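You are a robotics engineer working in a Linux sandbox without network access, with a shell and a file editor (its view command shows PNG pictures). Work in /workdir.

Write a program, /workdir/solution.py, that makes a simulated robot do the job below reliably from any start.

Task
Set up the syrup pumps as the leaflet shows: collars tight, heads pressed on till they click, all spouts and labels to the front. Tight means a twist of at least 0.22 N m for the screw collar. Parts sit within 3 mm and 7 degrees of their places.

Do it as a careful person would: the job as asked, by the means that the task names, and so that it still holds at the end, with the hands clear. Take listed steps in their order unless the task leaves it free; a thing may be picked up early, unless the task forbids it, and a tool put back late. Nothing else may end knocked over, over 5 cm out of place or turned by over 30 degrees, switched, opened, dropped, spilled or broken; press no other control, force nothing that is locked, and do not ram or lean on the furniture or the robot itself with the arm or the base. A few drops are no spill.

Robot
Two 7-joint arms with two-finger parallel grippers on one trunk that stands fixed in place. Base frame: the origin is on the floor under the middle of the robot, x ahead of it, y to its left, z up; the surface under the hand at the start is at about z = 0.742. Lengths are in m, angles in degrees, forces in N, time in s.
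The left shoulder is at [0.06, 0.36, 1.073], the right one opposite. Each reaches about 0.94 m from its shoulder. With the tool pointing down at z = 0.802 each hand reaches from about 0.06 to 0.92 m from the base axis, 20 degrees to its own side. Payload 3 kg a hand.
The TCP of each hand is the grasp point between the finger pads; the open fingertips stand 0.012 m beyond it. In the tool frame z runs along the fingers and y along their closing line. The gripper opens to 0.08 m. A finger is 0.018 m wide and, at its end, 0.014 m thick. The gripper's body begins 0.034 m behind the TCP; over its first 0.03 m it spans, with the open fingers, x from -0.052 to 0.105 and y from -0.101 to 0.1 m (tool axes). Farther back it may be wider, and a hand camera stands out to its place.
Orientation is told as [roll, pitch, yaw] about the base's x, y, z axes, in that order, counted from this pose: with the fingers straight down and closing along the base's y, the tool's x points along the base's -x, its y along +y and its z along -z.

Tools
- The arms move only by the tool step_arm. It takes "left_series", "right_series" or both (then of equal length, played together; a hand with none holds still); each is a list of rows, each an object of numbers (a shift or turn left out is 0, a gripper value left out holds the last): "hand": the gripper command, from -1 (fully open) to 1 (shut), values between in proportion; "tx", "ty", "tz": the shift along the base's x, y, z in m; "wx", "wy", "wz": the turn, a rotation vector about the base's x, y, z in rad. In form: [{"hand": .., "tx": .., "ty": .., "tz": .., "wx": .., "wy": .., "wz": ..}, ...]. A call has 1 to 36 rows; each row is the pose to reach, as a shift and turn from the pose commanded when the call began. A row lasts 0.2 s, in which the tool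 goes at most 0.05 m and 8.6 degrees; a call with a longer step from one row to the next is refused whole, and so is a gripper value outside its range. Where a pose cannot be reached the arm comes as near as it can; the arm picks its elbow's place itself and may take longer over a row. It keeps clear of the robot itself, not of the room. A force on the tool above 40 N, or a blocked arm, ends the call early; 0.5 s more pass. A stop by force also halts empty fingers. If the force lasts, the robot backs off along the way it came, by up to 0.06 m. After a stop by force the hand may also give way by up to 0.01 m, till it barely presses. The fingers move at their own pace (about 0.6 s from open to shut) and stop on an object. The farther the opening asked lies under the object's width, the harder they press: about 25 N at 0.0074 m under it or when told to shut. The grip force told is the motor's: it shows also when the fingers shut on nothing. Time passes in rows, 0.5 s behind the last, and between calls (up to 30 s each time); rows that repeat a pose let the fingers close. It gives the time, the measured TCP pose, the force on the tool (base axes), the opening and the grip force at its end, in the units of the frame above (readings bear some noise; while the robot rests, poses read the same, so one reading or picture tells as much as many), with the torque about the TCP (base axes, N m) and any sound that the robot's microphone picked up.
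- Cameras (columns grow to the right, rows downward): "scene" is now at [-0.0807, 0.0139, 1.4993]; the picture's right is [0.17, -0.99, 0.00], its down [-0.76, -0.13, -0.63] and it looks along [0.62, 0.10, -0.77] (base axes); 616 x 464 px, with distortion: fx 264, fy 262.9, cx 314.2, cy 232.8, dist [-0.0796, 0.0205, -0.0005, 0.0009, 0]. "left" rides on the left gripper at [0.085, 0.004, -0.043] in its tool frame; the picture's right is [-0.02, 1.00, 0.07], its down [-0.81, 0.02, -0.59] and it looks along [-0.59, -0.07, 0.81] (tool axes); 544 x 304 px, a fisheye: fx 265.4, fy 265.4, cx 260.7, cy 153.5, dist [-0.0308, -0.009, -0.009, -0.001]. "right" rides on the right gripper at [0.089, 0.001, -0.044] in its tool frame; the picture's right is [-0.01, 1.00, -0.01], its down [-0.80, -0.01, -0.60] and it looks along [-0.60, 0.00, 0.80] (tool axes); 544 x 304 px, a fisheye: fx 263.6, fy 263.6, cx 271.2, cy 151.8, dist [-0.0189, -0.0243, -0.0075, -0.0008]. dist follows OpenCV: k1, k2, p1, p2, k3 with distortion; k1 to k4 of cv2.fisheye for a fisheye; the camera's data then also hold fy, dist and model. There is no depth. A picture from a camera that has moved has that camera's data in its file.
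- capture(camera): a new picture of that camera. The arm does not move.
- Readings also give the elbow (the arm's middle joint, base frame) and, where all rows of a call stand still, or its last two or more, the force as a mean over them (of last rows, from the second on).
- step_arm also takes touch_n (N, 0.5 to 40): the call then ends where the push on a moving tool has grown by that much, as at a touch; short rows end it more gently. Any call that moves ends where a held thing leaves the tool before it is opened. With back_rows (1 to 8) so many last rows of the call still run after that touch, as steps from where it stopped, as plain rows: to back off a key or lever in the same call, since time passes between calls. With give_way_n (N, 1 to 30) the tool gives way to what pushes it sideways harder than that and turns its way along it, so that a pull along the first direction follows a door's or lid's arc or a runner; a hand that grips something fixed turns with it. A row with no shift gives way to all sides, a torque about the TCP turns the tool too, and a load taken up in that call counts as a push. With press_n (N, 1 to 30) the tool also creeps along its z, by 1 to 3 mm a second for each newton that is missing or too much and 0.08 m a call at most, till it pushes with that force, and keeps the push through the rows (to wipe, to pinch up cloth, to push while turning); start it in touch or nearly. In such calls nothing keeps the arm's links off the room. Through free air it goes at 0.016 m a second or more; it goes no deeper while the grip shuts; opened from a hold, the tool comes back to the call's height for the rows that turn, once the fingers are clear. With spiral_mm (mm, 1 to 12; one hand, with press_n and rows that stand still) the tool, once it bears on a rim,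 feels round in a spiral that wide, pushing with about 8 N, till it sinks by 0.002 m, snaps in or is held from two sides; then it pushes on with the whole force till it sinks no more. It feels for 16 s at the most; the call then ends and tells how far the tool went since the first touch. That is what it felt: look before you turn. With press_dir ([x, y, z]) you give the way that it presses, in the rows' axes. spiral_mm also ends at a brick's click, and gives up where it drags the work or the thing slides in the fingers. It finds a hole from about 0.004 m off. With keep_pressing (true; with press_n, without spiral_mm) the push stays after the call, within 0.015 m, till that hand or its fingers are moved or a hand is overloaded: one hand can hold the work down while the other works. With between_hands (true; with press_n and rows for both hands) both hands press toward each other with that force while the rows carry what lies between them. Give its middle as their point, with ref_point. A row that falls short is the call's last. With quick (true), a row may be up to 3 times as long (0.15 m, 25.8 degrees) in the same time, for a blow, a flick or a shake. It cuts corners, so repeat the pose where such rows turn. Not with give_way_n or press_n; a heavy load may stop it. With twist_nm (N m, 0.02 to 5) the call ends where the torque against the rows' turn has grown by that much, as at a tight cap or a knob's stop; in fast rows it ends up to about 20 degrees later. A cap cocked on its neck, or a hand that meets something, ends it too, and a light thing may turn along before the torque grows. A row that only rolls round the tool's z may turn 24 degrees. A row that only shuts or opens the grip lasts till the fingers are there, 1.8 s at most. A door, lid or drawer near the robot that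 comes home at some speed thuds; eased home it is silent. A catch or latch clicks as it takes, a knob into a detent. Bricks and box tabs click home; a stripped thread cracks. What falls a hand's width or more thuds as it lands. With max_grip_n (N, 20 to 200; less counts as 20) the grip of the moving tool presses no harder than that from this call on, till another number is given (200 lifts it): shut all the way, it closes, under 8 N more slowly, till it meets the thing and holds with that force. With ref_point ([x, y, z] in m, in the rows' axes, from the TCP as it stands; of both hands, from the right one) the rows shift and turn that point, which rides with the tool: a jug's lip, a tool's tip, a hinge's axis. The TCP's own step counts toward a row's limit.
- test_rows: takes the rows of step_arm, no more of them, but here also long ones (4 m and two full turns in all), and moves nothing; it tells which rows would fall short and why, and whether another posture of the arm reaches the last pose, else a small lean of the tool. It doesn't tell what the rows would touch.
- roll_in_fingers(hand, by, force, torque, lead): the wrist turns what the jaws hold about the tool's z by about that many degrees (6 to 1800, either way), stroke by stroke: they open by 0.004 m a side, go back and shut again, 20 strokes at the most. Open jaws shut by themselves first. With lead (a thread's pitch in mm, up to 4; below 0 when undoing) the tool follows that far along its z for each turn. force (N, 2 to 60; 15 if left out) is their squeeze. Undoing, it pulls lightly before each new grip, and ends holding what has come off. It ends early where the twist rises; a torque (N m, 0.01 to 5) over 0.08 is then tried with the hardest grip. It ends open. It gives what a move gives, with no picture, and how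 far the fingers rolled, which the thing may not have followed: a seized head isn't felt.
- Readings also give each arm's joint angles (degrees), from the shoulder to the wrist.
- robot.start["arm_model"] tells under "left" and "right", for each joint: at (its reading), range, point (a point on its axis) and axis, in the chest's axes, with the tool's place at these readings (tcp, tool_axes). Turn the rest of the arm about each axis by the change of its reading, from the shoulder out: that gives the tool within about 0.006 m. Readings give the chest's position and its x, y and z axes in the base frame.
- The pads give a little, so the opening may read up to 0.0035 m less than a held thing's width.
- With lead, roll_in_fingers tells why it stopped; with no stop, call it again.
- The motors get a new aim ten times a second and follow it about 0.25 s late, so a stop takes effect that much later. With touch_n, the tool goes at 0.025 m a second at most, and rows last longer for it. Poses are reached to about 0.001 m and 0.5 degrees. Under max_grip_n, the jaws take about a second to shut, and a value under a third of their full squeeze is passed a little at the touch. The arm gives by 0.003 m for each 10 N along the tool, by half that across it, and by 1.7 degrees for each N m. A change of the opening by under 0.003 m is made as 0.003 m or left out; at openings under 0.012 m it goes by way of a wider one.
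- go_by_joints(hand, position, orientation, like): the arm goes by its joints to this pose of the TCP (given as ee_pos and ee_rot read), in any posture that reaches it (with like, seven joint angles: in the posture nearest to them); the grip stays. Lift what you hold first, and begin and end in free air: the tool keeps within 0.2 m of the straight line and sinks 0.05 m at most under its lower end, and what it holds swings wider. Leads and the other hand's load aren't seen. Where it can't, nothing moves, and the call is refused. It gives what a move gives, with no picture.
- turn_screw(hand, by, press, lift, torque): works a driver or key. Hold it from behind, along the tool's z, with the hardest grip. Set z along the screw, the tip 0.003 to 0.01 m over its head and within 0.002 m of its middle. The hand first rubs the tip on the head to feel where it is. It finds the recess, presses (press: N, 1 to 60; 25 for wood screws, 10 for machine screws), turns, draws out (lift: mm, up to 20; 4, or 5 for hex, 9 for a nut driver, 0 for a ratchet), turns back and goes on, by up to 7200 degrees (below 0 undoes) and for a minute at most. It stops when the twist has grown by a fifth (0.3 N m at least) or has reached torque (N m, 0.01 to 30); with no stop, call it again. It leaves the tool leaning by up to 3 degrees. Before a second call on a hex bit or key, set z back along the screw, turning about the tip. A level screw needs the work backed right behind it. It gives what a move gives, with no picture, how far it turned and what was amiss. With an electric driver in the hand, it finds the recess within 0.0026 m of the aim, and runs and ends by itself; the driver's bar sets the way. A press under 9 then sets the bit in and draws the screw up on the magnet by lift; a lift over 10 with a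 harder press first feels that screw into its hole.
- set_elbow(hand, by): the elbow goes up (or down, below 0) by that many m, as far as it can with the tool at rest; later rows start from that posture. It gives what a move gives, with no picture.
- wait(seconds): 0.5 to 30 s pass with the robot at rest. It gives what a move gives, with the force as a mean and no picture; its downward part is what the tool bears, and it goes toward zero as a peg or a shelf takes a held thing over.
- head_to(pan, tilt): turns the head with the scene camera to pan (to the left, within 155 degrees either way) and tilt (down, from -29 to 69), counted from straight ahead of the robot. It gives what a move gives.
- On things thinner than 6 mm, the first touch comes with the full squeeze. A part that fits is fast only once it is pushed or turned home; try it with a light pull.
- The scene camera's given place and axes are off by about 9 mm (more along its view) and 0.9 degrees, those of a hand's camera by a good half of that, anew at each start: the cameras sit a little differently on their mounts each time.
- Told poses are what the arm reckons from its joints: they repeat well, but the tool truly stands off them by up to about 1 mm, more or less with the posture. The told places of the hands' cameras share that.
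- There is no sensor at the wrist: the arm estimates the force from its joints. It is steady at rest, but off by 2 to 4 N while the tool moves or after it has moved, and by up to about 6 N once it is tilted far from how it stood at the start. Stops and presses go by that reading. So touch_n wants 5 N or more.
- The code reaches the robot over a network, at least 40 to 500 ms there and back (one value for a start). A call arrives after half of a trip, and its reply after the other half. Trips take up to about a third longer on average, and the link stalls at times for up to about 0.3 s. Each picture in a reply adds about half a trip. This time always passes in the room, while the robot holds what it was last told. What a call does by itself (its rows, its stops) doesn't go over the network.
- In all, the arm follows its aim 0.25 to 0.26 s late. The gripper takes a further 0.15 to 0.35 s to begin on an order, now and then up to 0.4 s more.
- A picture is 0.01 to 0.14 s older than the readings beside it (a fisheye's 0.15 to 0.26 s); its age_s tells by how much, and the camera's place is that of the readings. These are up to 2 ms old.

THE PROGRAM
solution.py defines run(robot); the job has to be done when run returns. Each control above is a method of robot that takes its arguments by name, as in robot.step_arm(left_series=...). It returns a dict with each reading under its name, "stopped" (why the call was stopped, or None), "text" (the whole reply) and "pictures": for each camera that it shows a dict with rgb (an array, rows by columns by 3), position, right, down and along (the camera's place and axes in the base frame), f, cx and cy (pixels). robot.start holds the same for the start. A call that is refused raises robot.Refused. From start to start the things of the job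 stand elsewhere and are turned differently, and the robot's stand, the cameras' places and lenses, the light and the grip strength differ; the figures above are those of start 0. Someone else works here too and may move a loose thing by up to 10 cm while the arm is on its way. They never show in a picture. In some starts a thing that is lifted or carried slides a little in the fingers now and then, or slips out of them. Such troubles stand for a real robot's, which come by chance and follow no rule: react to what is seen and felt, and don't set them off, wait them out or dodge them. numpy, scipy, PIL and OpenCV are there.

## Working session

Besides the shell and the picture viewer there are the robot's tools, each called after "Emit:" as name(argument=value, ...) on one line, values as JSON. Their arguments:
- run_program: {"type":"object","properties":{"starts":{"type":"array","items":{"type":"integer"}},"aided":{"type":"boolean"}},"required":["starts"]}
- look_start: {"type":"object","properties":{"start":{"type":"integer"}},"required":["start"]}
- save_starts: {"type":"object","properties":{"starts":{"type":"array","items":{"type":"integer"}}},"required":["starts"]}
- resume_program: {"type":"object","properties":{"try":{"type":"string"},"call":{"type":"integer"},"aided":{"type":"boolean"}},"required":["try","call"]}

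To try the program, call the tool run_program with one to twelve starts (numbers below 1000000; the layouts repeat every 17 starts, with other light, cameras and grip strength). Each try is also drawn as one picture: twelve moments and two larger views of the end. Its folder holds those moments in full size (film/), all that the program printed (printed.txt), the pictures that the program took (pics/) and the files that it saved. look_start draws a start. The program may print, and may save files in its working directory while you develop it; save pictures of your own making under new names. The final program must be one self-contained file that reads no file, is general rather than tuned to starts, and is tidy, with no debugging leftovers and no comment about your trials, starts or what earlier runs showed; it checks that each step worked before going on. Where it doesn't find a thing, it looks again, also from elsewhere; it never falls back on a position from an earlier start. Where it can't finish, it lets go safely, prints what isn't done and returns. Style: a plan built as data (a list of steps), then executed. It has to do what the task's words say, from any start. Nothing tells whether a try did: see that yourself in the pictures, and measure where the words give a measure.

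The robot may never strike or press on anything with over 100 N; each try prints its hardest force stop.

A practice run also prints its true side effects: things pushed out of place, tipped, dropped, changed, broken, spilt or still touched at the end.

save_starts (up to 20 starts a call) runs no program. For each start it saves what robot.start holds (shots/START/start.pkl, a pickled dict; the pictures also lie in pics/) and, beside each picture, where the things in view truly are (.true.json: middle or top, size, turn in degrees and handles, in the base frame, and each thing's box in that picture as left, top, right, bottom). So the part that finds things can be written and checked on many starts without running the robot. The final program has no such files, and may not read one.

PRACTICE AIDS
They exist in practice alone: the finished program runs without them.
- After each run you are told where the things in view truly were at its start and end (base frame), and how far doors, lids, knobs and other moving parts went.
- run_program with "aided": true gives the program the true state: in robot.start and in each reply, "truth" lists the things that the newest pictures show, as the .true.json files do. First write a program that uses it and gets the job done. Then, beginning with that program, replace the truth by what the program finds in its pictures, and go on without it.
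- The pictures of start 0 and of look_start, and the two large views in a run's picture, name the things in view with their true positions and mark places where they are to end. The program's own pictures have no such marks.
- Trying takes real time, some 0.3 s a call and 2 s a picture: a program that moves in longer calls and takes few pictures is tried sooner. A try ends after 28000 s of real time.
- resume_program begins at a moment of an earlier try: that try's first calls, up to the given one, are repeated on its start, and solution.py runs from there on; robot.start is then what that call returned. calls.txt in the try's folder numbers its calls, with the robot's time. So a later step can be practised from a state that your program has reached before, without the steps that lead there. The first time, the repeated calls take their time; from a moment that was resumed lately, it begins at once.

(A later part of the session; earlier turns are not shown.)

```bash
cd /workdir && cat src/55_planning.py src/60_rig.py
```

```text
# ---------------------------------------------------------------------------------------------- grasp planning

def directions(axis, first, angles):
    return [apply(turn(axis, angle), first) for angle in angles]


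# Where each kind can be held: the point between the pads (mm), the closing directions, the width (mm), how far
# the point lies beyond the TCP (mm), a cost, and how far above its seat the part is let go in this grip (mm;
# inf: the grip is no good for seating it).
GRIPS = {
    "trough": [((x, 0, 14), [X], 3, 6.5, 2, 0) for x in (-24.4, 24.4)]
    + [((0, y, 13), [X], 51.8, 7.5, 0, 0) for y in (-BAY_PITCH / 2, BAY_PITCH / 2)]
    + [((x, 0, 9.5), [Z], 19, 3, 2, np.inf) for x in (-24.4, 24.4)],
    "plate": [((0, 0, 24), [Y], 51.6, 5, 0, 0), ((0, 0, 33), [X], 5.2, 7.5, 2, 6.5)]
    + [((0, 0, z), [Y], 51.6, depth, 1, 0) for z in (10, 18.6) for depth in (10.7, 13)]
    + [((0, y, 8), [X], 5.2, 5, 2, np.inf) for y in (-19, 19)],
    "bottle": [((0, 0, 119.5), [X, Y], 56, -30, 0, 0), ((0, 0, 112), directions(Z, Y, (0, 45, 90, 135)), 32.2, 5, 2, 0)]
    + [((s * 16 * axis[1], s * 16 * axis[0], 82), [axis], 56, 4, 1, 0) for axis in (X, Y) for s in (-1, 1)],
    "stem": [((0, 0, 132), directions(Z, Y, range(0, 180, 30)), 14.6, 2, 0, 0)],
    "collar": [((0, 0, z), directions(Z, Y, range(0, 180, 30)), 43.6, 7, 0, 0) for z in (16, 4.6)],
    "head": [((0, 0, 23.3), [Y], 33, 2, 0, 0), ((0, 0, 23.3), directions(Z, Y, (-35, 35)), 33, 2, 1, 0)]
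    + [((0, 0, 13.3), [Z], 26.7, depth, 1, np.inf) for depth in (9, 12)]
    + [((0, 0, 4), directions(Z, Y, (0, 60, 90, 120)), 22.8, 6, 2, np.inf)]
    + [((x, 0, 20.2 + x / 22), [Y], 7.4, 4, 2, np.inf) for x in (-40, -55)],
}
LEAST_GAP, LEAST_ROOM, AWKWARD = 3.5 * MM, 1.2 * MM, 6.0


@dataclass(eq=False)
class Grip:
    """A way to hold a part. tool is the TCP's pose in the part's frame; in a rough grip the part may turn."""
    tool: np.ndarray
    width: float
    cost: float = 0.0
    drop: float = 0.0
    rough: bool = False


@dataclass
class Leg:
    """One arm takes the part in this grip and brings it to this pose."""
    arm: Arm
    grip: Grip
    place: np.ndarray


def clearance(tool, opening, cloud):
    """How near the gripper comes to the cloud, up to 20 mm."""
    local = apply(inverse(tool), cloud)
    local = local[(local[:, 2] < 0.032) & (np.abs(local[:, :2]).max(1) < 0.135)]
    return gripper_shape(round(opening / MM)).distance(local).min(initial=0.02)


def gripper_cloud(tools, opening=FULL_OPENING):
    """Points all over the gripper, for one pose or for each of many."""
    tools = np.asarray(tools)
    return gripper_shape(round(opening / MM)).cloud @ tools[..., :3, :3].swapaxes(-1, -2) + tools[..., None, :3, 3]


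def room_between(giving, getting):
    """How near two grippers, open or shut, come to each other when they hold the same part in these grips."""
    giver = np.vstack([gripper_cloud(giving.tool, giving.width),
                       gripper_cloud(giving.tool @ shift(-6 * MM * Z), giving.width + 3 * LEAST_GAP)])
    return min(clearance(getting.tool, getting.width + wider, giver) for wider in (0, 4 * LEAST_GAP))


def cheapest(costs, count):
    """The indices of the lowest finite costs."""
    order = np.argsort(costs, axis=None)[:min(count, np.isfinite(costs).sum())]
    return zip(*np.unravel_index(order, costs.shape))


@lru_cache(None)
def grips_of(kind, scale):
    """Each listed way to hold the part, from every direction in which the gripper gets there."""
    cloud, grips = scale * shape_of(kind).cloud, []
    for point, axes, width, depth, cost, drop in GRIPS[kind]:
        for axis, side, tilt in itertools.product(axes, (0, 180), range(0, 360, 15)):
            tool = (shift(np.array(point) * MM * scale) @ swing(Y, axis) @ turn(Z, side) @ turn(Y, tilt) @ DOWN
                    @ shift(-depth * MM * Z))
            grip = Grip(tool, width * MM * scale, cost, drop * MM)
            if clearance(tool, grip.width + 2 * LEAST_GAP, cloud) > 2 * MM:
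                grips.append(grip)
    return grips


def rough_grip(part, x, y, z, yaw, lean, roll):
    """The grip with the fingertips' lower edge at this point (mm, from the part's middle), if it would hold."""
    tool = (shift(part.middle + np.array([x, y, z]) * MM) @ turn(Z, yaw) @ turn(X, roll) @ turn(Y, lean)
            @ shift(np.array([np.clip(-lean, -9, 9), 0, FINGERTIP]) * MM) @ DOWN)
    tool = inverse(part.pose) @ tool
    skin = apply(inverse(tool), part.scale * part.shape.skin)
    between = np.abs(skin - 3 * MM * Z)[:, ::2].max(1) < 9 * MM
    if not between.any():
        return None
    across, facing = skin[between, 1], part.shape.skin_normals[between] @ tool[:3, 1]
    low, high = across.min(), across.max()
    square = min(facing[across > high - 3 * MM].max(), -facing[across < low + 3 * MM].min())
    tool, opening = tool @ shift((low + high) / 2 * Y), high - low + 2 * LEAST_GAP
    if square < 0.8 or opening > FULL_OPENING or clearance(tool, opening, part.scale * part.shape.cloud) < 1 * MM:
        return None
    bite = FINGERTIP * MM - skin[between, 2].min()
    cost = 15 * (1 - square) + 50 * abs(skin[:, 0].mean()) + 2 * rises(bite, 6 * MM, 2 * MM)
    return Grip(tool, high - low, cost, rough=True)


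class Planner:
    """Chooses the arm and the grip for bringing a part somewhere, with a change of grip on the way if need be."""

    def __init__(self, world, arms):
        self.world, self.arms = world, arms
        self.troubled = []

    @contextmanager
    def trying(self, tool):
        """Notes the tool's pose as one to avoid if the work there runs into trouble."""
        self.troubled.append(tool)
        yield
        self.troubled.pop()

    def troubles_at(self, tools, within=0.015):
        """How often the work has run into trouble near each of the poses."""
        offsets = [inverse(tool) @ tools for tool in self.troubled]
        return sum((np.linalg.norm(offset[..., :3, 3], axis=-1) < within) & (offset.trace(0, -2, -1) > 3.85)
                   for offset in offsets)

    def costs(self, part, places, grips, aloft=False):
        """How awkward it is for each arm to hold the part at each place in each grip (inf: impossible)."""
        table, cloud, distances = self.world.table, self.world.cloud([part]), self.world.distance_field([part])
        tools = (np.array(places)[:, None] @ np.array([grip.tool for grip in grips])).reshape(-1, 4, 4)
        openings = np.tile([grip.width + 2 * LEAST_GAP for grip in grips], len(places))
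        lowest = [part.at(place).corners[:, 2].min() for place in places]
        lifts = np.repeat(np.maximum(table + 0.195 - np.array(lowest), 0.02), len(grips))
        _, firsts, copies = np.unique(np.column_stack([tools.reshape(-1, 16), openings]).round(4) + 0.0, axis=0,
                                      return_index=True, return_inverse=True)
        tools, openings, lifts = tools[firsts], openings[firsts], lifts[firsts]
        costs = np.full((len(self.arms), len(tools)), np.inf)
        for cost, arm in zip(costs, self.arms):
            inward = -arm.outward * tools[:, 1, 2]
            tried = np.flatnonzero((tools[:, 2, 2] < 0.1) & (inward > (0.45 if aloft else -0.8)))
            lifted = tools[tried] + lifts[tried, None, None] * (shift(Z) - pose())
            spare = np.min([arm.spare(tools[tried], distances), arm.spare(tools[tried] @ shift(-0.06 * Z)),
                            arm.spare(lifted)], axis=0)
            cost[tried] = np.where(spare > 4, 1.5 * rises(spare, 30, 4), np.inf)
        for i in np.flatnonzero(np.isfinite(costs).any(0)):
            above_table = gripper_cloud(tools[i], openings[i])[:, 2].min() > table + 0.5 * MM
            room = clearance(tools[i], openings[i], cloud) if above_table else 0.0
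            lean = 0.0 if aloft else angle_between(tools[i, :3, 2], -Z)
            costs[:, i] += 2 * rises(room, 10 * MM, 0) ** 2 + lean / 12 if room > LEAST_ROOM else np.inf
        costs += 4 * ~self.world.off_the_walls(tools) + 2 * self.troubles_at(tools)
        return costs[:, copies.ravel()].reshape(len(self.arms), len(places), len(grips))

    def seating_costs(self, part, goals, grips):
        """As costs, for the poses at which the part is let go."""
        costs = np.full((len(self.arms), len(goals), len(grips)), np.inf)
        for drop in {grip.drop for grip in grips} - {np.inf}:
            same = [i for i, grip in enumerate(grips) if grip.drop == drop]
            costs[..., same] = self.costs(part, [shift(drop * Z) @ goal for goal in goals], [grips[i] for i in same])
        return costs

    def direct(self, part, grips, costs, places):
        """The cheapest single leg, if there is one; a long way for the joints adds to the cost."""
        legs = []
        for arm, place, grip in cheapest(costs, 60):
            leg = Leg(self.arms[arm], grips[grip], places[place])
            first, last = leg.arm.kinematics.solve([part.pose @ leg.grip.tool, leg.place @ leg.grip.tool])[0]
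            legs.append((costs[arm, place, grip] + np.abs(last - first).max() / 8, leg))
        return [min(legs, key=lambda entry: entry[0])[1]] if legs else []

    def meeting(self, part, giver, grips):
        """The handiest pose in the air for passing the part from the one grip to the other, with its cost."""
        facing = swing(grips[1].tool[:3, 2] - grips[0].tool[:3, 2], self.arms[giver].outward * Y)
        stops = [shift((0.5, 0, self.world.table + 0.36)) @ turn(Z, yaw) @ turn(Y, roll) @ facing
                 @ shift(-part.scale * part.shape.middle) for yaw in (-15, 0, 15) for roll in range(0, 360, 15)]
        costs = self.costs(part, stops, grips, aloft=True)
        totals = costs[giver, :, 0] + costs[1 - giver, :, 1]
        return stops[totals.argmin()], totals.min()

    def handed_over(self, part, grips, taking, leaving, places):
        """The cheapest two legs with a handover in the air between them, if there are any."""
        costs, options = taking[:, 0, :, None] + leaving.min(1)[::-1, None], []
        for pair in np.argwhere(np.isfinite(costs).any(0)):
            room = room_between(*(grips[i] for i in pair))
            costs[:, pair[0], pair[1]] += -300 * room if room > 4 * MM else np.inf
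        for giver, first, second in cheapest(costs, 40):
            stop, cost = self.meeting(part, giver, [grips[first], grips[second]])
            options.append((costs[giver, first, second] + cost, Leg(self.arms[giver], grips[first], stop),
                            Leg(self.arms[1 - giver], grips[second], places[leaving[1 - giver, :, second].argmin()])))
        cost, *legs = min(options, key=lambda option: option[0], default=[np.inf])
        return legs if cost < np.inf else []

    def pulled_clear(self, part, rests):
        """A leg to one of the rests in any grip that gets at the part. Random grips are varied toward more room."""
        cloud, distances = self.world.cloud([part]), self.world.distance_field([part])
        picker = np.random.default_rng(len(self.troubled))
        points = (picker.choice(part.to_base(part.shape.cloud), 3000) - part.middle) / MM
        trials, found = np.hstack([points, picker.uniform(-1, 1, (3000, 3)) * (180, 50, 15)]), []
        for _ in range(7):
            fresh = [(trial, grip) for trial in trials for grip in [rough_grip(part, *trial)] if grip]
            tools = np.array([part.pose @ grip.tool for _, grip in fresh]).reshape(-1, 4, 4)
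            for i in np.flatnonzero(np.max([arm.spare(tools, distances) for arm in self.arms], 0) > 8):
                opening = fresh[i][1].width + 2 * LEAST_GAP
                room = min(clearance(tools[i], opening, cloud), 2.5 * MM,
                           gripper_cloud(tools[i], opening)[:, 2].min() - self.world.table + 1.5 * MM)
                found.append((fresh[i][1].cost - 2 * room / MM, *fresh[i]))
            found.sort(key=lambda entry: entry[0])
            best = list({(entry[1][3] // 30, entry[1][4] // 30): entry for entry in reversed(found)}.values())
            best = sorted(best, key=lambda entry: entry[0])[:12]
            if not best:
                return []
            trials = np.repeat([trial for _, trial, _ in best], 80, axis=0)
            trials += picker.normal(size=trials.shape) * picker.uniform(size=(len(trials), 1)) * (6, 6, 2, 12, 8, 4)
        grips = [grip for _, _, grip in best]
        taking = self.costs(part, [part.pose], grips) + [grip.cost for grip in grips]
        return self.direct(part, grips, taking + self.costs(part, shift(15 * MM * Z) @ rests, grips), rests)

    def legs(self, part, goals):
        """The legs to one of the goals, or else to a place on the table where the part can be taken anew.

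        Also returns whether they end at a goal."""
        grips = grips_of(part.kind, part.scale)
        own = np.array([grip.cost for grip in grips])
        taking = self.costs(part, [part.pose], grips) + own
        seating = self.seating_costs(part, goals, grips)
        if (taking + seating).min() < AWKWARD:
            return self.direct(part, grips, taking + seating, goals), True
        if np.isinf(seating).all():
            raise Impasse(f"the fingers can't get at the {part.kind}'s seat")
        useful = np.flatnonzero(np.isfinite(np.minimum(taking, seating)).any((0, 1)))
        grips, own, taking, seating = [grips[i] for i in useful], own[useful], taking[..., useful], seating[..., useful]
        rests = self.world.free_places(part)
        resting = self.costs(part, rests, grips)
        onward = (2 * (resting + own) + seating.min(1, keepdims=True)).min((0, 2), keepdims=True)
        if (taking + resting + onward).min() < (2 * taking + seating).min() - 2:
            return self.direct(part, grips, taking + resting + onward, rests), False
        legs = (self.direct(part, grips, taking + seating, goals)
                or self.handed_over(part, grips, taking, seating + own, goals))
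        if legs:
            return legs, True
        legs = (self.handed_over(part, grips, taking, resting + own + onward, rests)
                or self.direct(part, grips, taking + resting, rests) or self.pulled_clear(part, rests))
        if not legs:
            raise Impasse(f"the fingers can't get at the {part.kind}")
        return legs, False

    def opening_for(self, part, tool, width):
        """The opening that leaves the fingers most room, both toward the part and toward other things."""
        cloud = self.world.cloud(but=[part])
        openings = [min(width + 2 * gap, FULL_OPENING) for gap in (LEAST_GAP, 5 * MM, 7 * MM, 9 * MM)]
        return max(openings, key=lambda opening: min((opening - width) / 2, clearance(tool, opening, cloud)))


# ---------------------------------------------------------------------------------------------- moving and looking

# Views as (how far to the arm's own side the target lies, distance, yaw, lean): of the table, and round the rack.
OVERVIEWS = ((0.08, 0.44, 20, 15), (0.33, 0.42, 0, 5))
RACK_VIEWS = ((0, 0.29, -30, 12), (0, 0.25, 75, 22), (0, 0.31, 155, 18), (0.29, 0.40, 165, 18), (0.29, 0.36, 80, 28))
LONGEST_HOP = 0.45
TABLE_MIDDLE = (0.57, 0.07, NOMINAL_TABLE)
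REBOUND = 0.8 * MM      # how far the tool rests above a surface after it has touched it


class Rig:
    """Both arms: moves them over the things, one at a time, and looks with their cameras."""

    def __init__(self, robot):
        self.link = Link(robot)
        self.world = World()
        self.arms = [Arm(self.link, side) for side in SIDES]
        self.planner = Planner(self.world, self.arms)
        for arm, partner in zip(self.arms, reversed(self.arms)):
            arm.partner = partner

    def park(self, but=None):
        for arm in self.arms:
            if arm is not but and gap_between(arm.pose, arm.home)[0] > 0.02:
                self.travel(arm, arm.home, alone=False)

    def leeway(self, arm, tools, postures=None):
        """How far the arm and its load are above everything else at each of the poses."""
        balls = arm.kinematics.links(arm.kinematics.solve(tools)[0] if postures is None else postures)
        points = [gripper_cloud(tools), *(balls + corner for corner in lathe((0.03, -LINK_RADIUS), sides=4))]
        if arm.load is not None:
            points.append([arm.load.at(tool @ inverse(arm.grip.tool)).to_base(arm.load.shape.cloud[::5])
                           for tool in tools])
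        return self.world.headroom(np.concatenate(points, axis=1), but=[arm.load]).min(1)

    def skyway(self, arm, target):
        """Poses from above the tool to above the target that pass over everything.

        They are as level and as straight as the reach allows; else they slope, or bend toward the shoulder."""
        straight, options = np.array([arm.pose, *arm.route(target, TRAVEL_SPEED)]), []
        for bend, slope in itertools.product((0, 2, 4), (0, 0.01, 0.025, 0.06)):
            way = np.pad(straight, ((bend, bend), (0, 0), (0, 0)), "edge")
            index, inward = np.arange(len(way))[:, None], (arm.shoulder - way[:, :3, 3]) * (1, 1, 0)
            far = rises(np.linalg.norm(inward, axis=1, keepdims=True), 0.4, 0.65)
            way[:, :3, 3] += 0.04 * np.minimum(index, index[::-1]).clip(0, bend) * far * unit(inward)
            needed = way[:, 2, 3] - self.leeway(arm, way)
            way[:, 2, 3] = np.maximum(way[:, 2, 3], (needed - slope * np.abs(index - index.T)).max(1))
            beyond = arm.kinematics.solve(way)[1] <= 0
            if not beyond.any():
                return way
            options.append((beyond.mean() + (beyond * way[:, 2, 3])[[0, -1]].sum() * 100, way))
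        return min(options, key=lambda option: option[0])[1]

    def cross(self, arm, target, alone=True):
        """Goes up, and across to above the target in as few hops as stay above everything."""
        if alone:
            self.park(but=arm)
        way, here = self.skyway(arm, target), 0
        postures, spare = arm.kinematics.solve(way)

        def hop_to(i):
            sweep = np.linspace(arm.joints, postures[i], 24)
            return (spare[i] > 0 and gap_between(arm.pose, way[i])[0] < LONGEST_HOP
                    and self.leeway(arm, arm.kinematics.tools(sweep), sweep).min() > -0.01
                    and arm.hop(way[i], postures[i]))

        arm.move(way[0])
        while here < len(way) - 1:
            here = next(filter(hop_to, range(len(way) - 1, here, -1)), here + 1)
            if not arm.is_at(way[here]):
                arm.move(way[here], TRAVEL_SPEED)

    def descend(self, arm, target):
        """Goes down to the target, slowly once it is among the things."""
        among_things = max(-self.leeway(arm, [target])[0], 0)
        if arm.pose[2, 3] > target[2, 3] + among_things + 0.02:
            arm.move(shift(among_things * Z) @ target, TRAVEL_SPEED / 2)
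        if arm.pose[2, 3] > target[2, 3] + 2 * MM:
            arm.creep(target)

    def travel(self, arm, target, opening=None, alone=True):
        self.cross(arm, target, alone)
        if opening is not None and abs(opening - arm.opening) > 2 * MM:
            arm.set_opening(opening)
        self.descend(arm, target)

    def tour(self, centre, stops):
        """Pictures by both hands from the stops round the centre pose, drawn in where they are out of reach."""
        views = []
        for arm, (aside, distance, yaw, lean) in itertools.product(self.arms, stops):
            target = apply(centre, (0, arm.outward * aside, 0.01))
            tool = arm.viewpoint(target, distance, -arm.outward * yaw, lean)
            tools = [shift(unit((arm.shoulder - target) * (1, 1, 0)) * back) @ tool for back in np.arange(0, 0.3, 0.02)]
            free = self.world.headroom(gripper_cloud(tools)).min(1) > -0.03
            for index in np.flatnonzero(free & (arm.spare(tools) > 8))[:1]:
                self.travel(arm, tools[index], FULL_OPENING)
                views.append(arm.picture())
        return views

    def look(self, points, earlier=(), but=(), facing=None):
        """A close, clear picture of the points from another side than the earlier ones, or from where they face."""
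        middle, others = points.mean(0), self.world.bodies(but=but)
        nearest = max(0.17, 2.3 * np.linalg.norm(points - middle, axis=1).max())
        sample = points[::len(points) // 16 + 1]
        options = []
        for arm in self.arms:
            tools = np.array([[arm.viewpoint(middle, nearest + more, yaw, lean) for more in np.arange(0, 0.25, 0.025)]
                              for yaw in range(0, 360, 20) for lean in (-16, 0, 16)])
            free = self.world.headroom(gripper_cloud(tools)[..., ::4, :]).min(-1) > 0
            free &= self.world.off_the_walls(tools)
            free[free] = arm.spare(tools[free]) > 12
            for tool in (row[usable.argmax()] for row, usable in zip(tools, free) if usable.any()):
                eye = (tool @ arm.camera)[:3, 3]
                seen = np.mean(np.min([body.entry(eye, sample) for body in others], axis=0) > 0.98)
                news = min([rises(angle_between(eye - middle, view.eye - middle), 0, 55) for view in earlier] + [1])
                spread = np.linalg.svd(np.cross(points - middle, unit(eye - middle)), compute_uv=False)[1] / len(points)
                square = np.sqrt(spread) if facing is None else unit(eye - middle) @ facing - 0.3
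                effort = np.dot(gap_between(arm.pose, tool), (1, 0.001)) + 5 * self.planner.troubles_at(tool, 0.07)
                options.append(((seen + 0.02) * news * square / np.linalg.norm(eye - middle) / (1 + effort), arm, tool))
        if not options:
            raise Trouble("no hand gets a view of the place")
        _, arm, tool = max(options, key=lambda option: option[0])
        with self.planner.trying(tool):
            self.travel(arm, tool, FULL_OPENING)
        return arm.picture()

    def looks(self, points, count, but=(), earlier=()):
        """The earlier views and so many more."""
        views = list(earlier)
        for _ in range(count):
            views.append(self.look(points, views, but))
        return views

    def find_rack(self, aside):
        """Finds the rack and the leaflet from high up, then calibrates the cameras on it; returns the pictures."""
        world, views = self.world, self.tour(shift(np.add(TABLE_MIDDLE, aside)), OVERVIEWS)
        world.find_rack(views)
        world.find_leaflet(views)
        rack = world.bodies("rack")[0]
        for arm in self.arms:
            arm.home = arm.parking_place(np.clip(0.5 - abs(rack.middle - arm.shoulder)[1], 0, 0.2))
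        views += self.tour(rack.pose, RACK_VIEWS)
        calibrate(world, views, [rack], (12, 8, 6, 4, 3))
        for arm in self.arms:
            arm.mount.known = True
        calibrate(world, views, [rack], (3, 3, 2, 2))
        if fit(rack.at(rack.pose), views, [], STILL_SLACK, (3, 3)) < RACK_FOUND:
            raise Trouble("the rack is not where it seemed to be")
        return views

    def touch_rack(self):
        """Finds the table's height by touching the floor of the rack's tray with the fingertips."""
        world, rack = self.world, self.world.bodies("rack")[0]
        spots = [rack.at(rack.pose @ shift(np.array([TRAY_X, y, FLOOR]) * MM * rack.scale)).pose for y in (-40, 0, 40)]
        tools = [shift(FINGERTIP * MM * Z) @ spot @ turn(Z, yaw) @ DOWN for spot in spots for yaw in (0, 180)]
        rooms = [clearance(shift(-5 * MM * Z) @ tool, 0, world.cloud(but=[rack])) for tool in tools]
        options = [(min(spare / 30, 1) + 50 * room, arm, tool)
                   for arm in self.arms for spare, room, tool in zip(arm.spare(tools), rooms, tools)]
        _, arm, tool = max(options, key=lambda option: option[0])
        self.travel(arm, shift(15 * MM * Z) @ tool, opening=0)
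        if not arm.feel(shift(-15 * MM * Z) @ tool):
            raise Trouble("the rack's floor was not felt")
        world.resize(1, arm.pose[2, 3] - tool[2, 3] - REBOUND)
        world.table_slack = 0.001 * MM
        arm.move(shift(30 * MM * Z) @ tool)

    def take_stock(self, views, kinds):
        """Finds the things of these kinds that are not known yet, looking from more places while one is missing."""
        world, rack = self.world, self.world.bodies("rack")[0]
        for aside in (None, -0.1, 0.1):
            if aside:
                views = views + self.tour(rack.pose @ shift(aside * X), RACK_VIEWS[2:] + OVERVIEWS)
            for kind in kinds if views else ():
                world.gather(kind, views)
            if all(len(world.bodies(kind)) == INVENTORY[kind] for kind in kinds):
                break
        for three in map(world.bodies, PRINTS):
            if len(three) == 3 and not three[0].flavour:
                world.tell_flavours(three, views)

    def survey(self, aside):
        """Finds everything on the table, beginning with views that lie this far aside from its middle."""
        world, views = self.world, self.find_rack(aside)
        for tall in ("bottle", "stand"):
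            world.gather(tall, views)
        self.touch_rack()
        calibrate(world, views, world.bodies("rack"), (8, 6, 4, 3, 3, 2, 2, 2))
        world.find_leaflet(views)
        world.known = world.bodies("rack", "leaflet")
        world.find_table(views)
        self.take_stock(views, INVENTORY)

    def read_order(self):
        """The flavours from left to right as the leaflet shows them."""
        world, rack, views = self.world, self.world.bodies("rack")[0], []
        for _ in range(5):
            leaflets = world.bodies("leaflet")
            if leaflets:
                panel = leaflet_panel(leaflets[0], 5, 9)[:, 1:-1].reshape(-1, 3)
                views.append(self.look(panel, views, leaflets, apply(pose(leaflets[0].pose[:3, :3]), (-0.88, 0, 0.48))))
                order = read_leaflet(leaflets[0], views[-1])
                if order:
                    return order
            views.append(self.look(rack.to_base(box((200, 330), (0, 400), (0, 150)) * MM), views, leaflets, -X))
            world.find_leaflet(views)
        raise Trouble("the leaflet can't be read")

    def search_for(self, part, views, radius):
        """Looks for a lost part within the radius of its last place, and then closely where it seems to be."""
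        world = self.world
        if radius < 0.2:
            round_it = lathe((radius, 0.02), (radius / 2, 0.02), sides=8) + (*part.middle[:2], world.table)
            views = views + self.looks(round_it, 5, but=[part])
        else:
            views = self.tour(world.bodies("rack")[0].pose @ shift((0.1 - radius / 4) * X), RACK_VIEWS + OVERVIEWS)
        if world.find_again(part, views, radius):
            world.find_again(part, views + self.looks(world.open_points(part), 3, but=[part]), 0.05 + part.shape.radius)

    def locate(self, part):
        """Measures the part where it was last seen, or else searches in ever wider rounds; returns close views."""
        world, views = self.world, []
        for radius in (0.13, 0.3, 0.8, None):
            if not part.lost:
                views = self.looks(world.open_points(part), 2, but=[part])
                if part.steady and world.confirm(part, views):
                    return views
                views = self.looks(world.open_points(part), 2, but=[part], earlier=views)
                if world.remeasure(part, views, lenient=radius in (0.8, None)):
                    return views
            if radius and not part.fast:
                self.search_for(part, views, radius)
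        raise Impasse(f"the {part.kind} is not to be found")

    def find_print(self, part, views):
        """Turns the model's front to the part's label or lettering, looking at face after face till that is clear."""
        faces, others = faces_of(part), self.world.bodies(but=[part])
        unvisited = [face for face in faces if face.pose[2, 0] < 0.5]
        while True:
            scores = {face: print_score(face, views, others) for face in faces}
            best, second = sorted(faces, key=lambda face: -scores[face])[:2]
            if scores[best] > scores[second] + 0.3 or not unvisited:
                part.pose = best.pose
                return
            face = max(unvisited, key=scores.get)
            unvisited.remove(face)
            views = views + [self.look(print_patches(face)[0].reshape(-1, 3), (), [part], -face.pose[:3, 0])]
```

```bash
cd /workdir && cp -r src tmp/src_ctx13 && cat src/30_fit.py && cat dev/tools.py | head -150 && cat dev/par.sh tmp/tsv.py tmp/trm.py
```

```text
# ---------------------------------------------------------------------------------------------- edge fitting

@dataclass
class Edges:
    """Points on a body's edges as one picture shows them."""
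    points: np.ndarray      # in the base frame
    pixels: np.ndarray
    normals: np.ndarray     # across the edge in the picture, outward on an outline
    gains: np.ndarray       # pixels along the normal for each m that the point moves
    outline: np.ndarray     # whether the body ends here


def visible_edges(body, view, others, inner=False, limit=260):
    """Points on the body's outline and, if asked, on its inner edges."""
    shape, eye = body.shape, view.eye
    sight = body.to_model(eye) - shape.edge_points
    facing = np.einsum("nij,nj->ni", shape.edge_normals, sight) > 0
    sharp = np.einsum("ni,ni->n", shape.edge_normals[:, 0], shape.edge_normals[:, 1]) < 0.5
    rim = facing[:, 0] != facing[:, 1]
    chosen = np.flatnonzero(rim | (sharp & facing[:, 0] & inner))
    outward = unit(shape.edge_normals[chosen].sum(1)) @ body.pose[:3, :3].T
    points = body.to_base(shape.edge_points[chosen])
    across = unit(np.cross(shape.edge_directions[chosen] @ body.pose[:3, :3].T, points - eye))
    across *= np.where(np.einsum("ni,ni->n", across, outward) < 0, -1, 1)[:, None]
    probes = points + 0.4 * MM * np.where(rim[chosen, None], across, outward)
    own = body.entry(eye, probes)
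    keep = np.flatnonzero(own > 1 if inner else np.isinf(own))
    keep = keep[view.unhidden(probes[keep] + 1.5 * MM * unit(eye - probes[keep]), others, 0.5 * MM,
                              fingers=body is not view.pads)]
    keep = keep[::len(keep) // (limit * (3 if inner else 1)) + 1]
    points, across = points[keep], across[keep]
    pixels = view.project(points)[0]
    slopes = (view.project(points[:, None] + 0.1 * MM * np.eye(3))[0] - pixels[:, None]) / (0.1 * MM)
    along = np.einsum("nij,ni->nj", slopes, np.cross(across, points - eye))
    normals = unit(along[:, ::-1] * (1, -1))
    normals *= np.where(np.einsum("nij,ni,nj->n", slopes, across, normals) < 0, -1, 1)[:, None]
    return Edges(points, pixels, normals, np.einsum("nij,nj->ni", slopes, normals), np.isinf(own[keep]))


def match_edges(body, view, edges, reach):
    """How many pixels along its normal each edge lies in the picture, and how clear it is there (0 to 1)."""
    steps = np.arange(-reach - 2.0, reach + 2.1, 0.5)
    line = edges.pixels[:, None] + steps[:, None] * edges.normals[:, None]
    aside = 1.5 * (edges.normals[:, ::-1] * (1, -1))[:, None]
    profile = sum(view.sample(view.light, line + side * aside) for side in (-1, 0, 1)) / 3
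    change = np.linalg.norm(profile[:, 4:-2] - profile[:, 2:-4], axis=-1)
    before, peak, after = change[:, :-2], change[:, 1:-1], change[:, 2:]
    logs = np.log(profile ** (1 / GAMMA) + 25)
    contrast = np.linalg.norm(logs[:, 6:-2] - logs[:, 2:-6], axis=-1)
    own = view.sample(view.colours[body.colour] - view.colours["table"], line)
    if body.colour == "dark":
        own = 0.3 * own - logs @ (-1, 0.7, 2)
    right_way = np.where(edges.outline[:, None], np.clip(0.4 + 1.2 * (own[:, :-8] - own[:, 8:]), 0.1, 1), 1)
    merit = ((peak >= before) & (peak > after)) * right_way * contrast ** 2 / (contrast ** 2 + 0.09 ** 2)
    offsets = steps[4:-4]
    best = np.argmax(merit ** 2 * contrast ** 0.3 * np.exp(-(offsets / reach) ** 2), axis=1)
    at = np.arange(len(best)), best
    bend = np.minimum(before[at] - 2 * peak[at] + after[at], -1e-6)
    return offsets[best] + np.clip(0.25 * (before[at] - after[at]) / bend, -0.5, 0.5), merit[at]


def edge_equations(body, view, others, reach):
    """Edges, their offsets in the picture, and robust weights."""
    inner = body.kind in ("rack", "trough") and reach <= 3
    edges = visible_edges(body, view, [other for other in others if other is not body], inner)
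    offsets, merit = match_edges(body, view, edges, reach)
    return edges, offsets, merit / (1 + (offsets / (0.3 * reach)) ** 2)


def motion_rows(edges, pivot):
    """How each edge offset answers to a twist about the pivot."""
    return np.hstack([edges.gains, np.cross(edges.points - pivot, edges.gains)])


def confirmed_share(body, weights, gains):
    """The share of the edges that are matched. The trough's short ends count as much as its long sides."""
    share = weights.sum() / max(len(weights), 12)
    if body.kind != "trough":
        return share
    endwise = np.square(unit(gains) @ body.pose[:3, 1])
    return np.sqrt(share * (weights @ endwise + 12 * share) / (endwise.sum() + 12))


def fit(body, views, others, slack, reaches, stray=0.6 * MM):
    """Moves the body onto its edges in the views; returns the share of its visible edges that they confirm.

    slack is how far each part of a twist may be expected to go (or their covariance), and stray how far the body
    may seem to lie off in a single view."""
    start, strays, matches = body.pose, np.zeros((len(views), 3)), []
    prior = np.eye(6 + strays.size) / stray ** 2
    prior[:6, :6] = np.linalg.inv(np.diag(np.square(slack)) if np.ndim(slack) == 1 else slack)
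    for reach in reaches:
        normal, pull = prior.copy(), prior @ np.r_[twist_between(body.pose, start), -strays.ravel()]
        matches = []
        for i, view in enumerate(views):
            edges, offsets, weights = edge_equations(body.at(shift(strays[i]) @ body.pose), view, others, reach)
            rows = np.hstack([motion_rows(edges, body.pose[:3, 3]), edges.gains])
            where = np.r_[:6, 6 + 3 * i:9 + 3 * i]
            normal[np.ix_(where, where)] += EDGE_TRUST * rows.T @ (rows * weights[:, None])
            pull[where] += EDGE_TRUST * rows.T @ (offsets * weights)
            matches.append((weights, edges.gains))
        step = np.linalg.solve(normal, pull)
        body.pose, strays = nudged(body.pose, step[:6]), strays + step[6:].reshape(-1, 3)
    return confirmed_share(body, *map(np.concatenate, zip(*matches)))


def calibrate(world, views, bodies, reaches):
    """Fits the bodies' places, the kit's scale, the table's height and the cameras' mounts to all views at once.

    Each hand's own finger pads help, since they are where the tool is."""
    mounts = list({id(view.mount): view.mount for view in views}.values())
    column = {id(thing): 2 + 6 * i for i, thing in enumerate([*mounts, *views, *bodies])}
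    size = 2 + 6 * len(column)

    def block(thing):
        return column[id(thing)] + np.arange(6)

    for reach in reaches:
        normal, pull = np.zeros((size, size)), np.zeros(size)
        normal[[0, 1], [0, 1]] = 1 / np.square([0.03, world.table_slack])
        priors = [(m, MOUNT_SLACK, twist_between(m.error, pose())) for m in mounts]
        priors += [(view, WOBBLE_SLACK, -view.wobble) for view in views]
        priors += [(body, LEVEL_SLACK, np.zeros(6)) for body in bodies]
        for thing, slack, wish in priors:
            normal[block(thing), block(thing)] += 1 / slack ** 2
            pull[block(thing)] += wish / slack ** 2
        for view, body in itertools.product(views, bodies):
            edges, offsets, weights = edge_equations(body, view, world.bodies(), reach)
            camera = -motion_rows(edges, view.eye)
            growth = np.einsum("ni,ni->n", edges.gains, edges.points - (*body.pose[:2, 3], world.table))
            rows = np.column_stack([growth, edges.gains[:, 2], camera @ np.kron(np.eye(2), view.told[:3, :3]),
                                    camera, motion_rows(edges, body.pose[:3, 3])])
            where = np.r_[0, 1, block(view.mount), block(view), block(body)]
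            normal[np.ix_(where, where)] += EDGE_TRUST * rows.T @ (rows * weights[:, None])
            pull[where] += EDGE_TRUST * rows.T @ (offsets * weights)
        for view in (view for view in views if view.pads):
            edges, offsets, weights = edge_equations(view.pads, view, [], reach + 2)
            rows, where = -motion_rows(edges, view.eye), block(view.mount)
            offsets, rows = offsets + rows @ view.wobble, rows @ np.kron(np.eye(2), view.told[:3, :3])
            normal[np.ix_(where, where)] += PAD_TRUST * rows.T @ (rows * weights[:, None])
            pull[where] += PAD_TRUST * rows.T @ (offsets * weights)
        step = np.linalg.solve(normal, pull)
        world.resize(1 + step[0], step[1])
        for mount in mounts:
            mount.error = nudged(mount.error, step[block(mount)])
        for view in views:
            view.wobble = view.wobble + step[block(view)]
        for body in bodies:
            body.pose = nudged(body.pose, step[block(body)] * (1, 1, 0, 0, 0, 1))


EDGE_TRUST, PAD_TRUST = 0.25, 0.08
MOUNT_SLACK = np.array([4 * MM] * 3 + [0.008] * 3)
WOBBLE_SLACK = np.array([0.3 * MM] * 3 + [0.0008] * 3)
LEVEL_SLACK = np.array([10 * MM, 10 * MM, 0.01 * MM, 1e-4, 1e-4, 0.3])
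FREE_SLACK = np.array([10 * MM, 10 * MM, 3 * MM, 0.15, 0.15, 0.3])
STILL_SLACK = np.array([0.8 * MM, 0.8 * MM, 0.01 * MM, 1e-4, 1e-4, 0.012])
NEAR, FAR = (4, 3, 3, 2, 2), (15, 11, 8, 6, 4, 3, 2, 2)


import sys,pickle,time,glob,json; sys.path.insert(0,'/workdir/dev')
import lib
FLAVOURS=("maple","berry","honey")
from lib import *
np.set_printoptions(suppress=True,linewidth=200)
def overlay(v,bodies,sc=2,others=None,reach=None,crop=None,flip=True):
    im=cv2.resize(np.clip(v.image,0,255).astype(np.uint8)[...,::-1],None,fx=sc,fy=sc,interpolation=cv2.INTER_CUBIC)
    for b in bodies:
        e=visible_edges(b,v,[o for o in (others or bodies) if o is not b],b.kind in('rack','trough'),2000)
        for p in e.pixels: cv2.circle(im,tuple(np.int32(((p+.5)*sc-.5)*16)),10,(0,255,0),-1,cv2.LINE_AA,4)
        if reach:
            o,m=match_edges(b,v,e,reach)
            for p,w in zip(e.pixels+e.normals*o[:,None],m):
                if w>.3: cv2.circle(im,tuple(np.int32(((p+.5)*sc-.5)*16)),8,(0,0,255),-1,cv2.LINE_AA,4)
    if crop:
        c=v.project(bodies[0].middle)[0]*sc; im=cv2.getRectSubPix(im,(crop[0],crop[1]),(float(round(np.clip(c[0],0,im.shape[1]-1))),float(round(np.clip(c[1],0,im.shape[0]-1)))))
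    return np.ascontiguousarray(im[::-1,::-1] if flip else im)
def grid(ims,cols,out):
    H=max(i.shape[0] for i in ims);W=max(i.shape[1] for i in ims)
    ims=[np.pad(i,((0,H-i.shape[0]),(0,W-i.shape[1]),(0,0))) for i in ims]
    while len(ims)%cols: ims.append(ims[0]*0)
    cv2.imwrite(out,np.vstack([np.hstack(ims[i:i+cols]) for i in range(0,len(ims),cols)]))
def truth_bodies(truth):
    s=[t['size'][0]/.22 for t in truth if 'trough' in t['name']]+[t['size'][2]/.155 for t in truth if 'stem' in t['name']][:1]; s=np.mean(s); out=[]
    for t in truth:
        if t['name'].split()[-1] not in('trough','plate','bottle','stem','collar','head'): continue
        a,k=t['name'].split(); sh=shape_of(k); R=turn(Z,t['yaw']+(90 if k!='plate' else 90))
        b=Body(k,sh,shift(t['centre'])@R@shift(-s*sh.middle),s,COLOURS[k],a if a in FLAVOURS else None); b.tilt=t['tilt']; out.append(b)
    return out
def tool_of(r,h): return pose(Rotation.from_euler('xyz',r[h+'_ee_rot'],degrees=True).as_matrix(),r[h+'_ee_pos'])@DOWN
SURV=[34,35,36,20,21,22,23,24,25,26,27,28,29,30,31]
def load_survey(n):
    d=pickle.load(open(glob.glob(f'/workdir/runs/00[67]_start{n}/survey.pkl')[-1],'rb')); M={h:Mount() for h in SIDES}; V=[]
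    for x in d[1:]:
        h=x['cam']; V.append(View(x['pic'],M[h],tool_of(x['read'],h),.08)); V[-1].side=h
    return V,M,d[0]['truth']
PAL=dict(vivid=(60,0,255),dark=(0,0,0),white=(255,255,255),wood=(0,170,0),table=(200,120,60))
def labels(v,flip=True):
    c=v.colours; im=sum(c[k][...,None]*np.array(PAL[k]) for k in PAL)+np.clip(1-sum(c[k] for k in PAL),0,1)[...,None]*128
    return np.clip(im,0,255).astype(np.uint8)[::-1,::-1]
def load_cal(n):
    V,M,T=load_survey(n); W=World(); W.scale,W.table,rp,m=pickle.load(open('/workdir/tmp/cals.pkl','rb'))[n]; W.table_slack=1e-6
    for h in M: M[h].error,M[h].table_tint=m[h]; M[h].known=True
    W.known.append(replace(W.new_body('rack'),pose=rp)); return W,V,T
def best_views(b,V,k=1): return sorted([v for v in V if v.unhidden(b.to_base(b.shape.corners),[]).all()] or V,key=lambda v:np.linalg.norm(v.eye-b.middle))[:k]
from scipy.spatial import cKDTree
def paramfit(P,mk,inst,reaches,slack=LEVEL_SLACK,spacing=4.):
    """inst: (body, views, others)"""
    K=list(P); n=len(K); S=lambda P:Shape(mk(type('g',(),P)),spacing)
    for reach in reaches:
        sh=S(P); tree=cKDTree(sh.edge_points); D=[]
        for k in K:
            s2=S({**P,k:P[k]+.002}); dd,i=cKDTree(s2.edge_points).query(sh.edge_points); D.append(np.where(dd[:,None]<1e-5,(s2.edge_points[i]-sh.edge_points)/.002,0))
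        D=np.array(D); N=n+6*len(inst); A=np.zeros((N,N)); g=np.zeros(N); A[range(n),range(n)]=.5; res=[]
        for j,(b,V,oth) in enumerate(inst):
            b.shape=sh; Db=b.scale*D@b.pose[:3,:3].T; wv=n+6*j+np.arange(6); wh=np.r_[np.arange(n),wv]; A[wv,wv]+=1/slack**2; ws=[]
            for v in V:
                e,o,w=edge_equations(b,v,oth,reach); idx=tree.query(b.to_model(e.points))[1]
                rows=np.column_stack([np.einsum('kni,ni->nk',Db[:,idx],e.gains),motion_rows(e,b.pose[:3,3])])
                A[np.ix_(wh,wh)]+=.25*rows.T@(rows*w[:,None]); g[wh]+=.25*rows.T@(o*w); ws+=list(w)
            res.append(np.mean(ws))
        st=np.linalg.solve(A,g)
        for i,k in enumerate(K): P[k]+=st[i]
        for j,(b,V,oth) in enumerate(inst): b.pose=nudged(b.pose,st[n+6*j:][:6])
    print(np.round(res,2),{k:round(float(x),1) for k,x in P.items()})
def line_pose(bs,z):
    p=np.array(sorted([b.pose[:3,3] for b in bs],key=lambda c:c[1])); return shift((*(p[0]+p[-1])[:2]/2,z))@turn(Z,heading(p[-1]-p[0])-90)
def err(b,T):
    c=[t for t in T if t['name'].endswith(b.kind) and (not b.flavour or b.flavour in t['name'])]
    if not c: return None
    t=min(c,key=lambda t:np.linalg.norm(b.middle-t['centre'])); per={'trough':180,'stem':1e-9,'collar':1e-9}.get(b.kind,360)
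    return np.r_[(b.middle-t['centre'])*1e3,(heading(-b.pose[:3,1])-t['yaw']+per/2)%per-per/2,angle_between(b.pose[:3,2],Z)-t['tilt']].round(1)
def load_found(n): return [Body(k,shape_of(k),p,s,COLOURS[k],f) for k,f,p,s in pickle.load(open(f'/workdir/tmp/found{n}.pkl','rb'))]
def crops(b,views,oth,size=95,sc=2,reach=None):
    ims=[]
    for v in views:
        p=np.clip(v.project(b.middle)[0],size/2-5,v.size-size/2+5).round()
        for im in(overlay(v,[b] if reach else [],sc,oth,reach,flip=False),cv2.resize(labels(v)[::-1,::-1],None,fx=sc,fy=sc)): ims.append(cv2.getRectSubPix(im,(int(size*sc),)*2,tuple(map(float,p*sc))))
    return ims
class Run:
    """Run('014_start3'): .view(call) .world(i snap) .snaps .truth(call)"""
    def __init__(s,name):
        s.name=name; d=pickle.load(open(glob.glob(f'/workdir/runs/*{name}/log.pkl')[-1],'rb')); s.__dict__.update(log=d['log'],snaps=d['snaps'],start=d['start'],w=d['world'],homes=d.get('homes'))
        s.M={h:Mount(e,True,t) for h,(e,t) in d['mounts'].items()}; s.caps=[i+1 for i,l in enumerate(s.log) if l[0]=='capture']
        cur=dict(s.start)
        for l in s.log: cur.update(l[2]); l[2].update({k:v for k,v in cur.items() if k.startswith(('left_','right_'))})
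    @lru_cache(40)
    def view(s,c):
        n,k,d=s.log[c-1]; h=k['camera']; p=d['pictures'][h]; v=View({**p,'rgb':cv2.imdecode(p['rgb'],1)},s.M[h],tool_of(d,h),d[h+'_width']); v.call=c; v.side=h; return v
    def truth(s,c): return s.log[c-1][2].get('truth')
    def at(s,c,tag=None):
        return s.state([x for x in s.snaps if x[0]<=c and tag in(None,x[1])][-1])
    def state(s,x):
        W=World(); W.table,W.scale,W.outline,W.bare=(*s.w,None)[:4]; W.table_slack=1e-6
        W.known=[Body(k,shape_of(k),p,sc,COLOURS[k],f,*r) for k,f,p,sc,*r in x[2]]
        return W,(W.known[x[3]] if x[3] is not None else None),[s.view(i) for i in x[4]]
def fake_rig(r,W):
    class F: start=r.start; Refused=KeyError
    rig=Rig(F); rig.world=rig.planner.world=W
    for a,h in zip(rig.arms,r.homes): a.home=h; a.mount=r.M[a.side]
    return rig
#!/bin/bash
# par.sh script args... : splits args over two processes
export OMP_NUM_THREADS=1 OPENBLAS_NUM_THREADS=1; s=$1; shift; a=("$@"); h=$(( (${#a[@]}+1)/2 ))
python3 $s ${a[@]:0:$h} > tmp/o1 2>&1 & python3 $s ${a[@]:$h} > tmp/o2 2>&1; wait; cat tmp/o1; grep -q Traceback tmp/o1 || cat tmp/o2
import sys; sys.path.insert(0,'/workdir/dev')
from tools import *
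for name in sys.argv[1:]:
    r=Run(name); s=[x for x in r.snaps if x[1]=='survey'][0]; W,_,_=r.state(s); old={b.kind:b for b in W.known}
    V=[r.view(c) for c in r.caps if c<=s[0]]; T=[t for c in r.caps if c<=s[0] for t in r.truth(c) or []]
    calibrate(W,V,W.bodies('rack'),(3,3,2,2)); W.known=W.bodies('rack','leaflet')
    for k in INVENTORY: W.gather(k,V)
    out=[f'{k} {len(W.bodies(k))}' for k in INVENTORY if len(W.bodies(k))!=INVENTORY[k]]
    for b in W.known[2:]:
        if b.kind in SEATS:
            e=err(b,T)
            if np.abs(e[:3]).max()>2.5 or abs(e[4])>5: out.append(f'{b.kind} {e.round(0)}')
        else:
            d,a=gap_between(b.pose,old[b.kind].pose) if b.kind in old else (1,1)
            if d>.003 or 3<a<177: out.append(f'{b.kind} changed {d*1e3:.0f} {a:.0f} (old tilt {angle_between(old.get(b.kind,b).pose[:3,2],Z):.0f})')
    lo={}
    for b in W.known[2:]:
        oth=W.bodies(but=[b]); near=nearest_views(V,b,oth); t=b.at(b.pose)
        m=fit(t,near,oth,STILL_SLACK,(3,2,2))*np.sqrt(max(colour_contrast(t,[t.pose],near,oth)[0],0)); lo[b.kind]=min(lo.get(b.kind,1),m)
    print(name,' '.join('%s%.0f'%(k[:3],100*m) for k,m in lo.items()),out,flush=True)
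import sys,re; sys.path.insert(0,'/workdir/dev')
from tools import *
for name in sys.argv[1:]:
    calls=re.findall(r'\[(\d+)\] +remeasure False',open(f'runs/{name}/log.txt').read())[:8]
    if not calls: continue
    r=Run(name); out=[]
    for c in map(int,calls):
        W,p,V=r.at(c,'remeasure'); ok=W.remeasure(p,V); T=[t for v in V for t in r.truth(v.call) or []]
        try: e=err(p,T).round(0)
        except Exception: e='?'
        if ok: out.append(f'{c} {p.kind} {e}')
    print(name,len(calls),out,flush=True)
```

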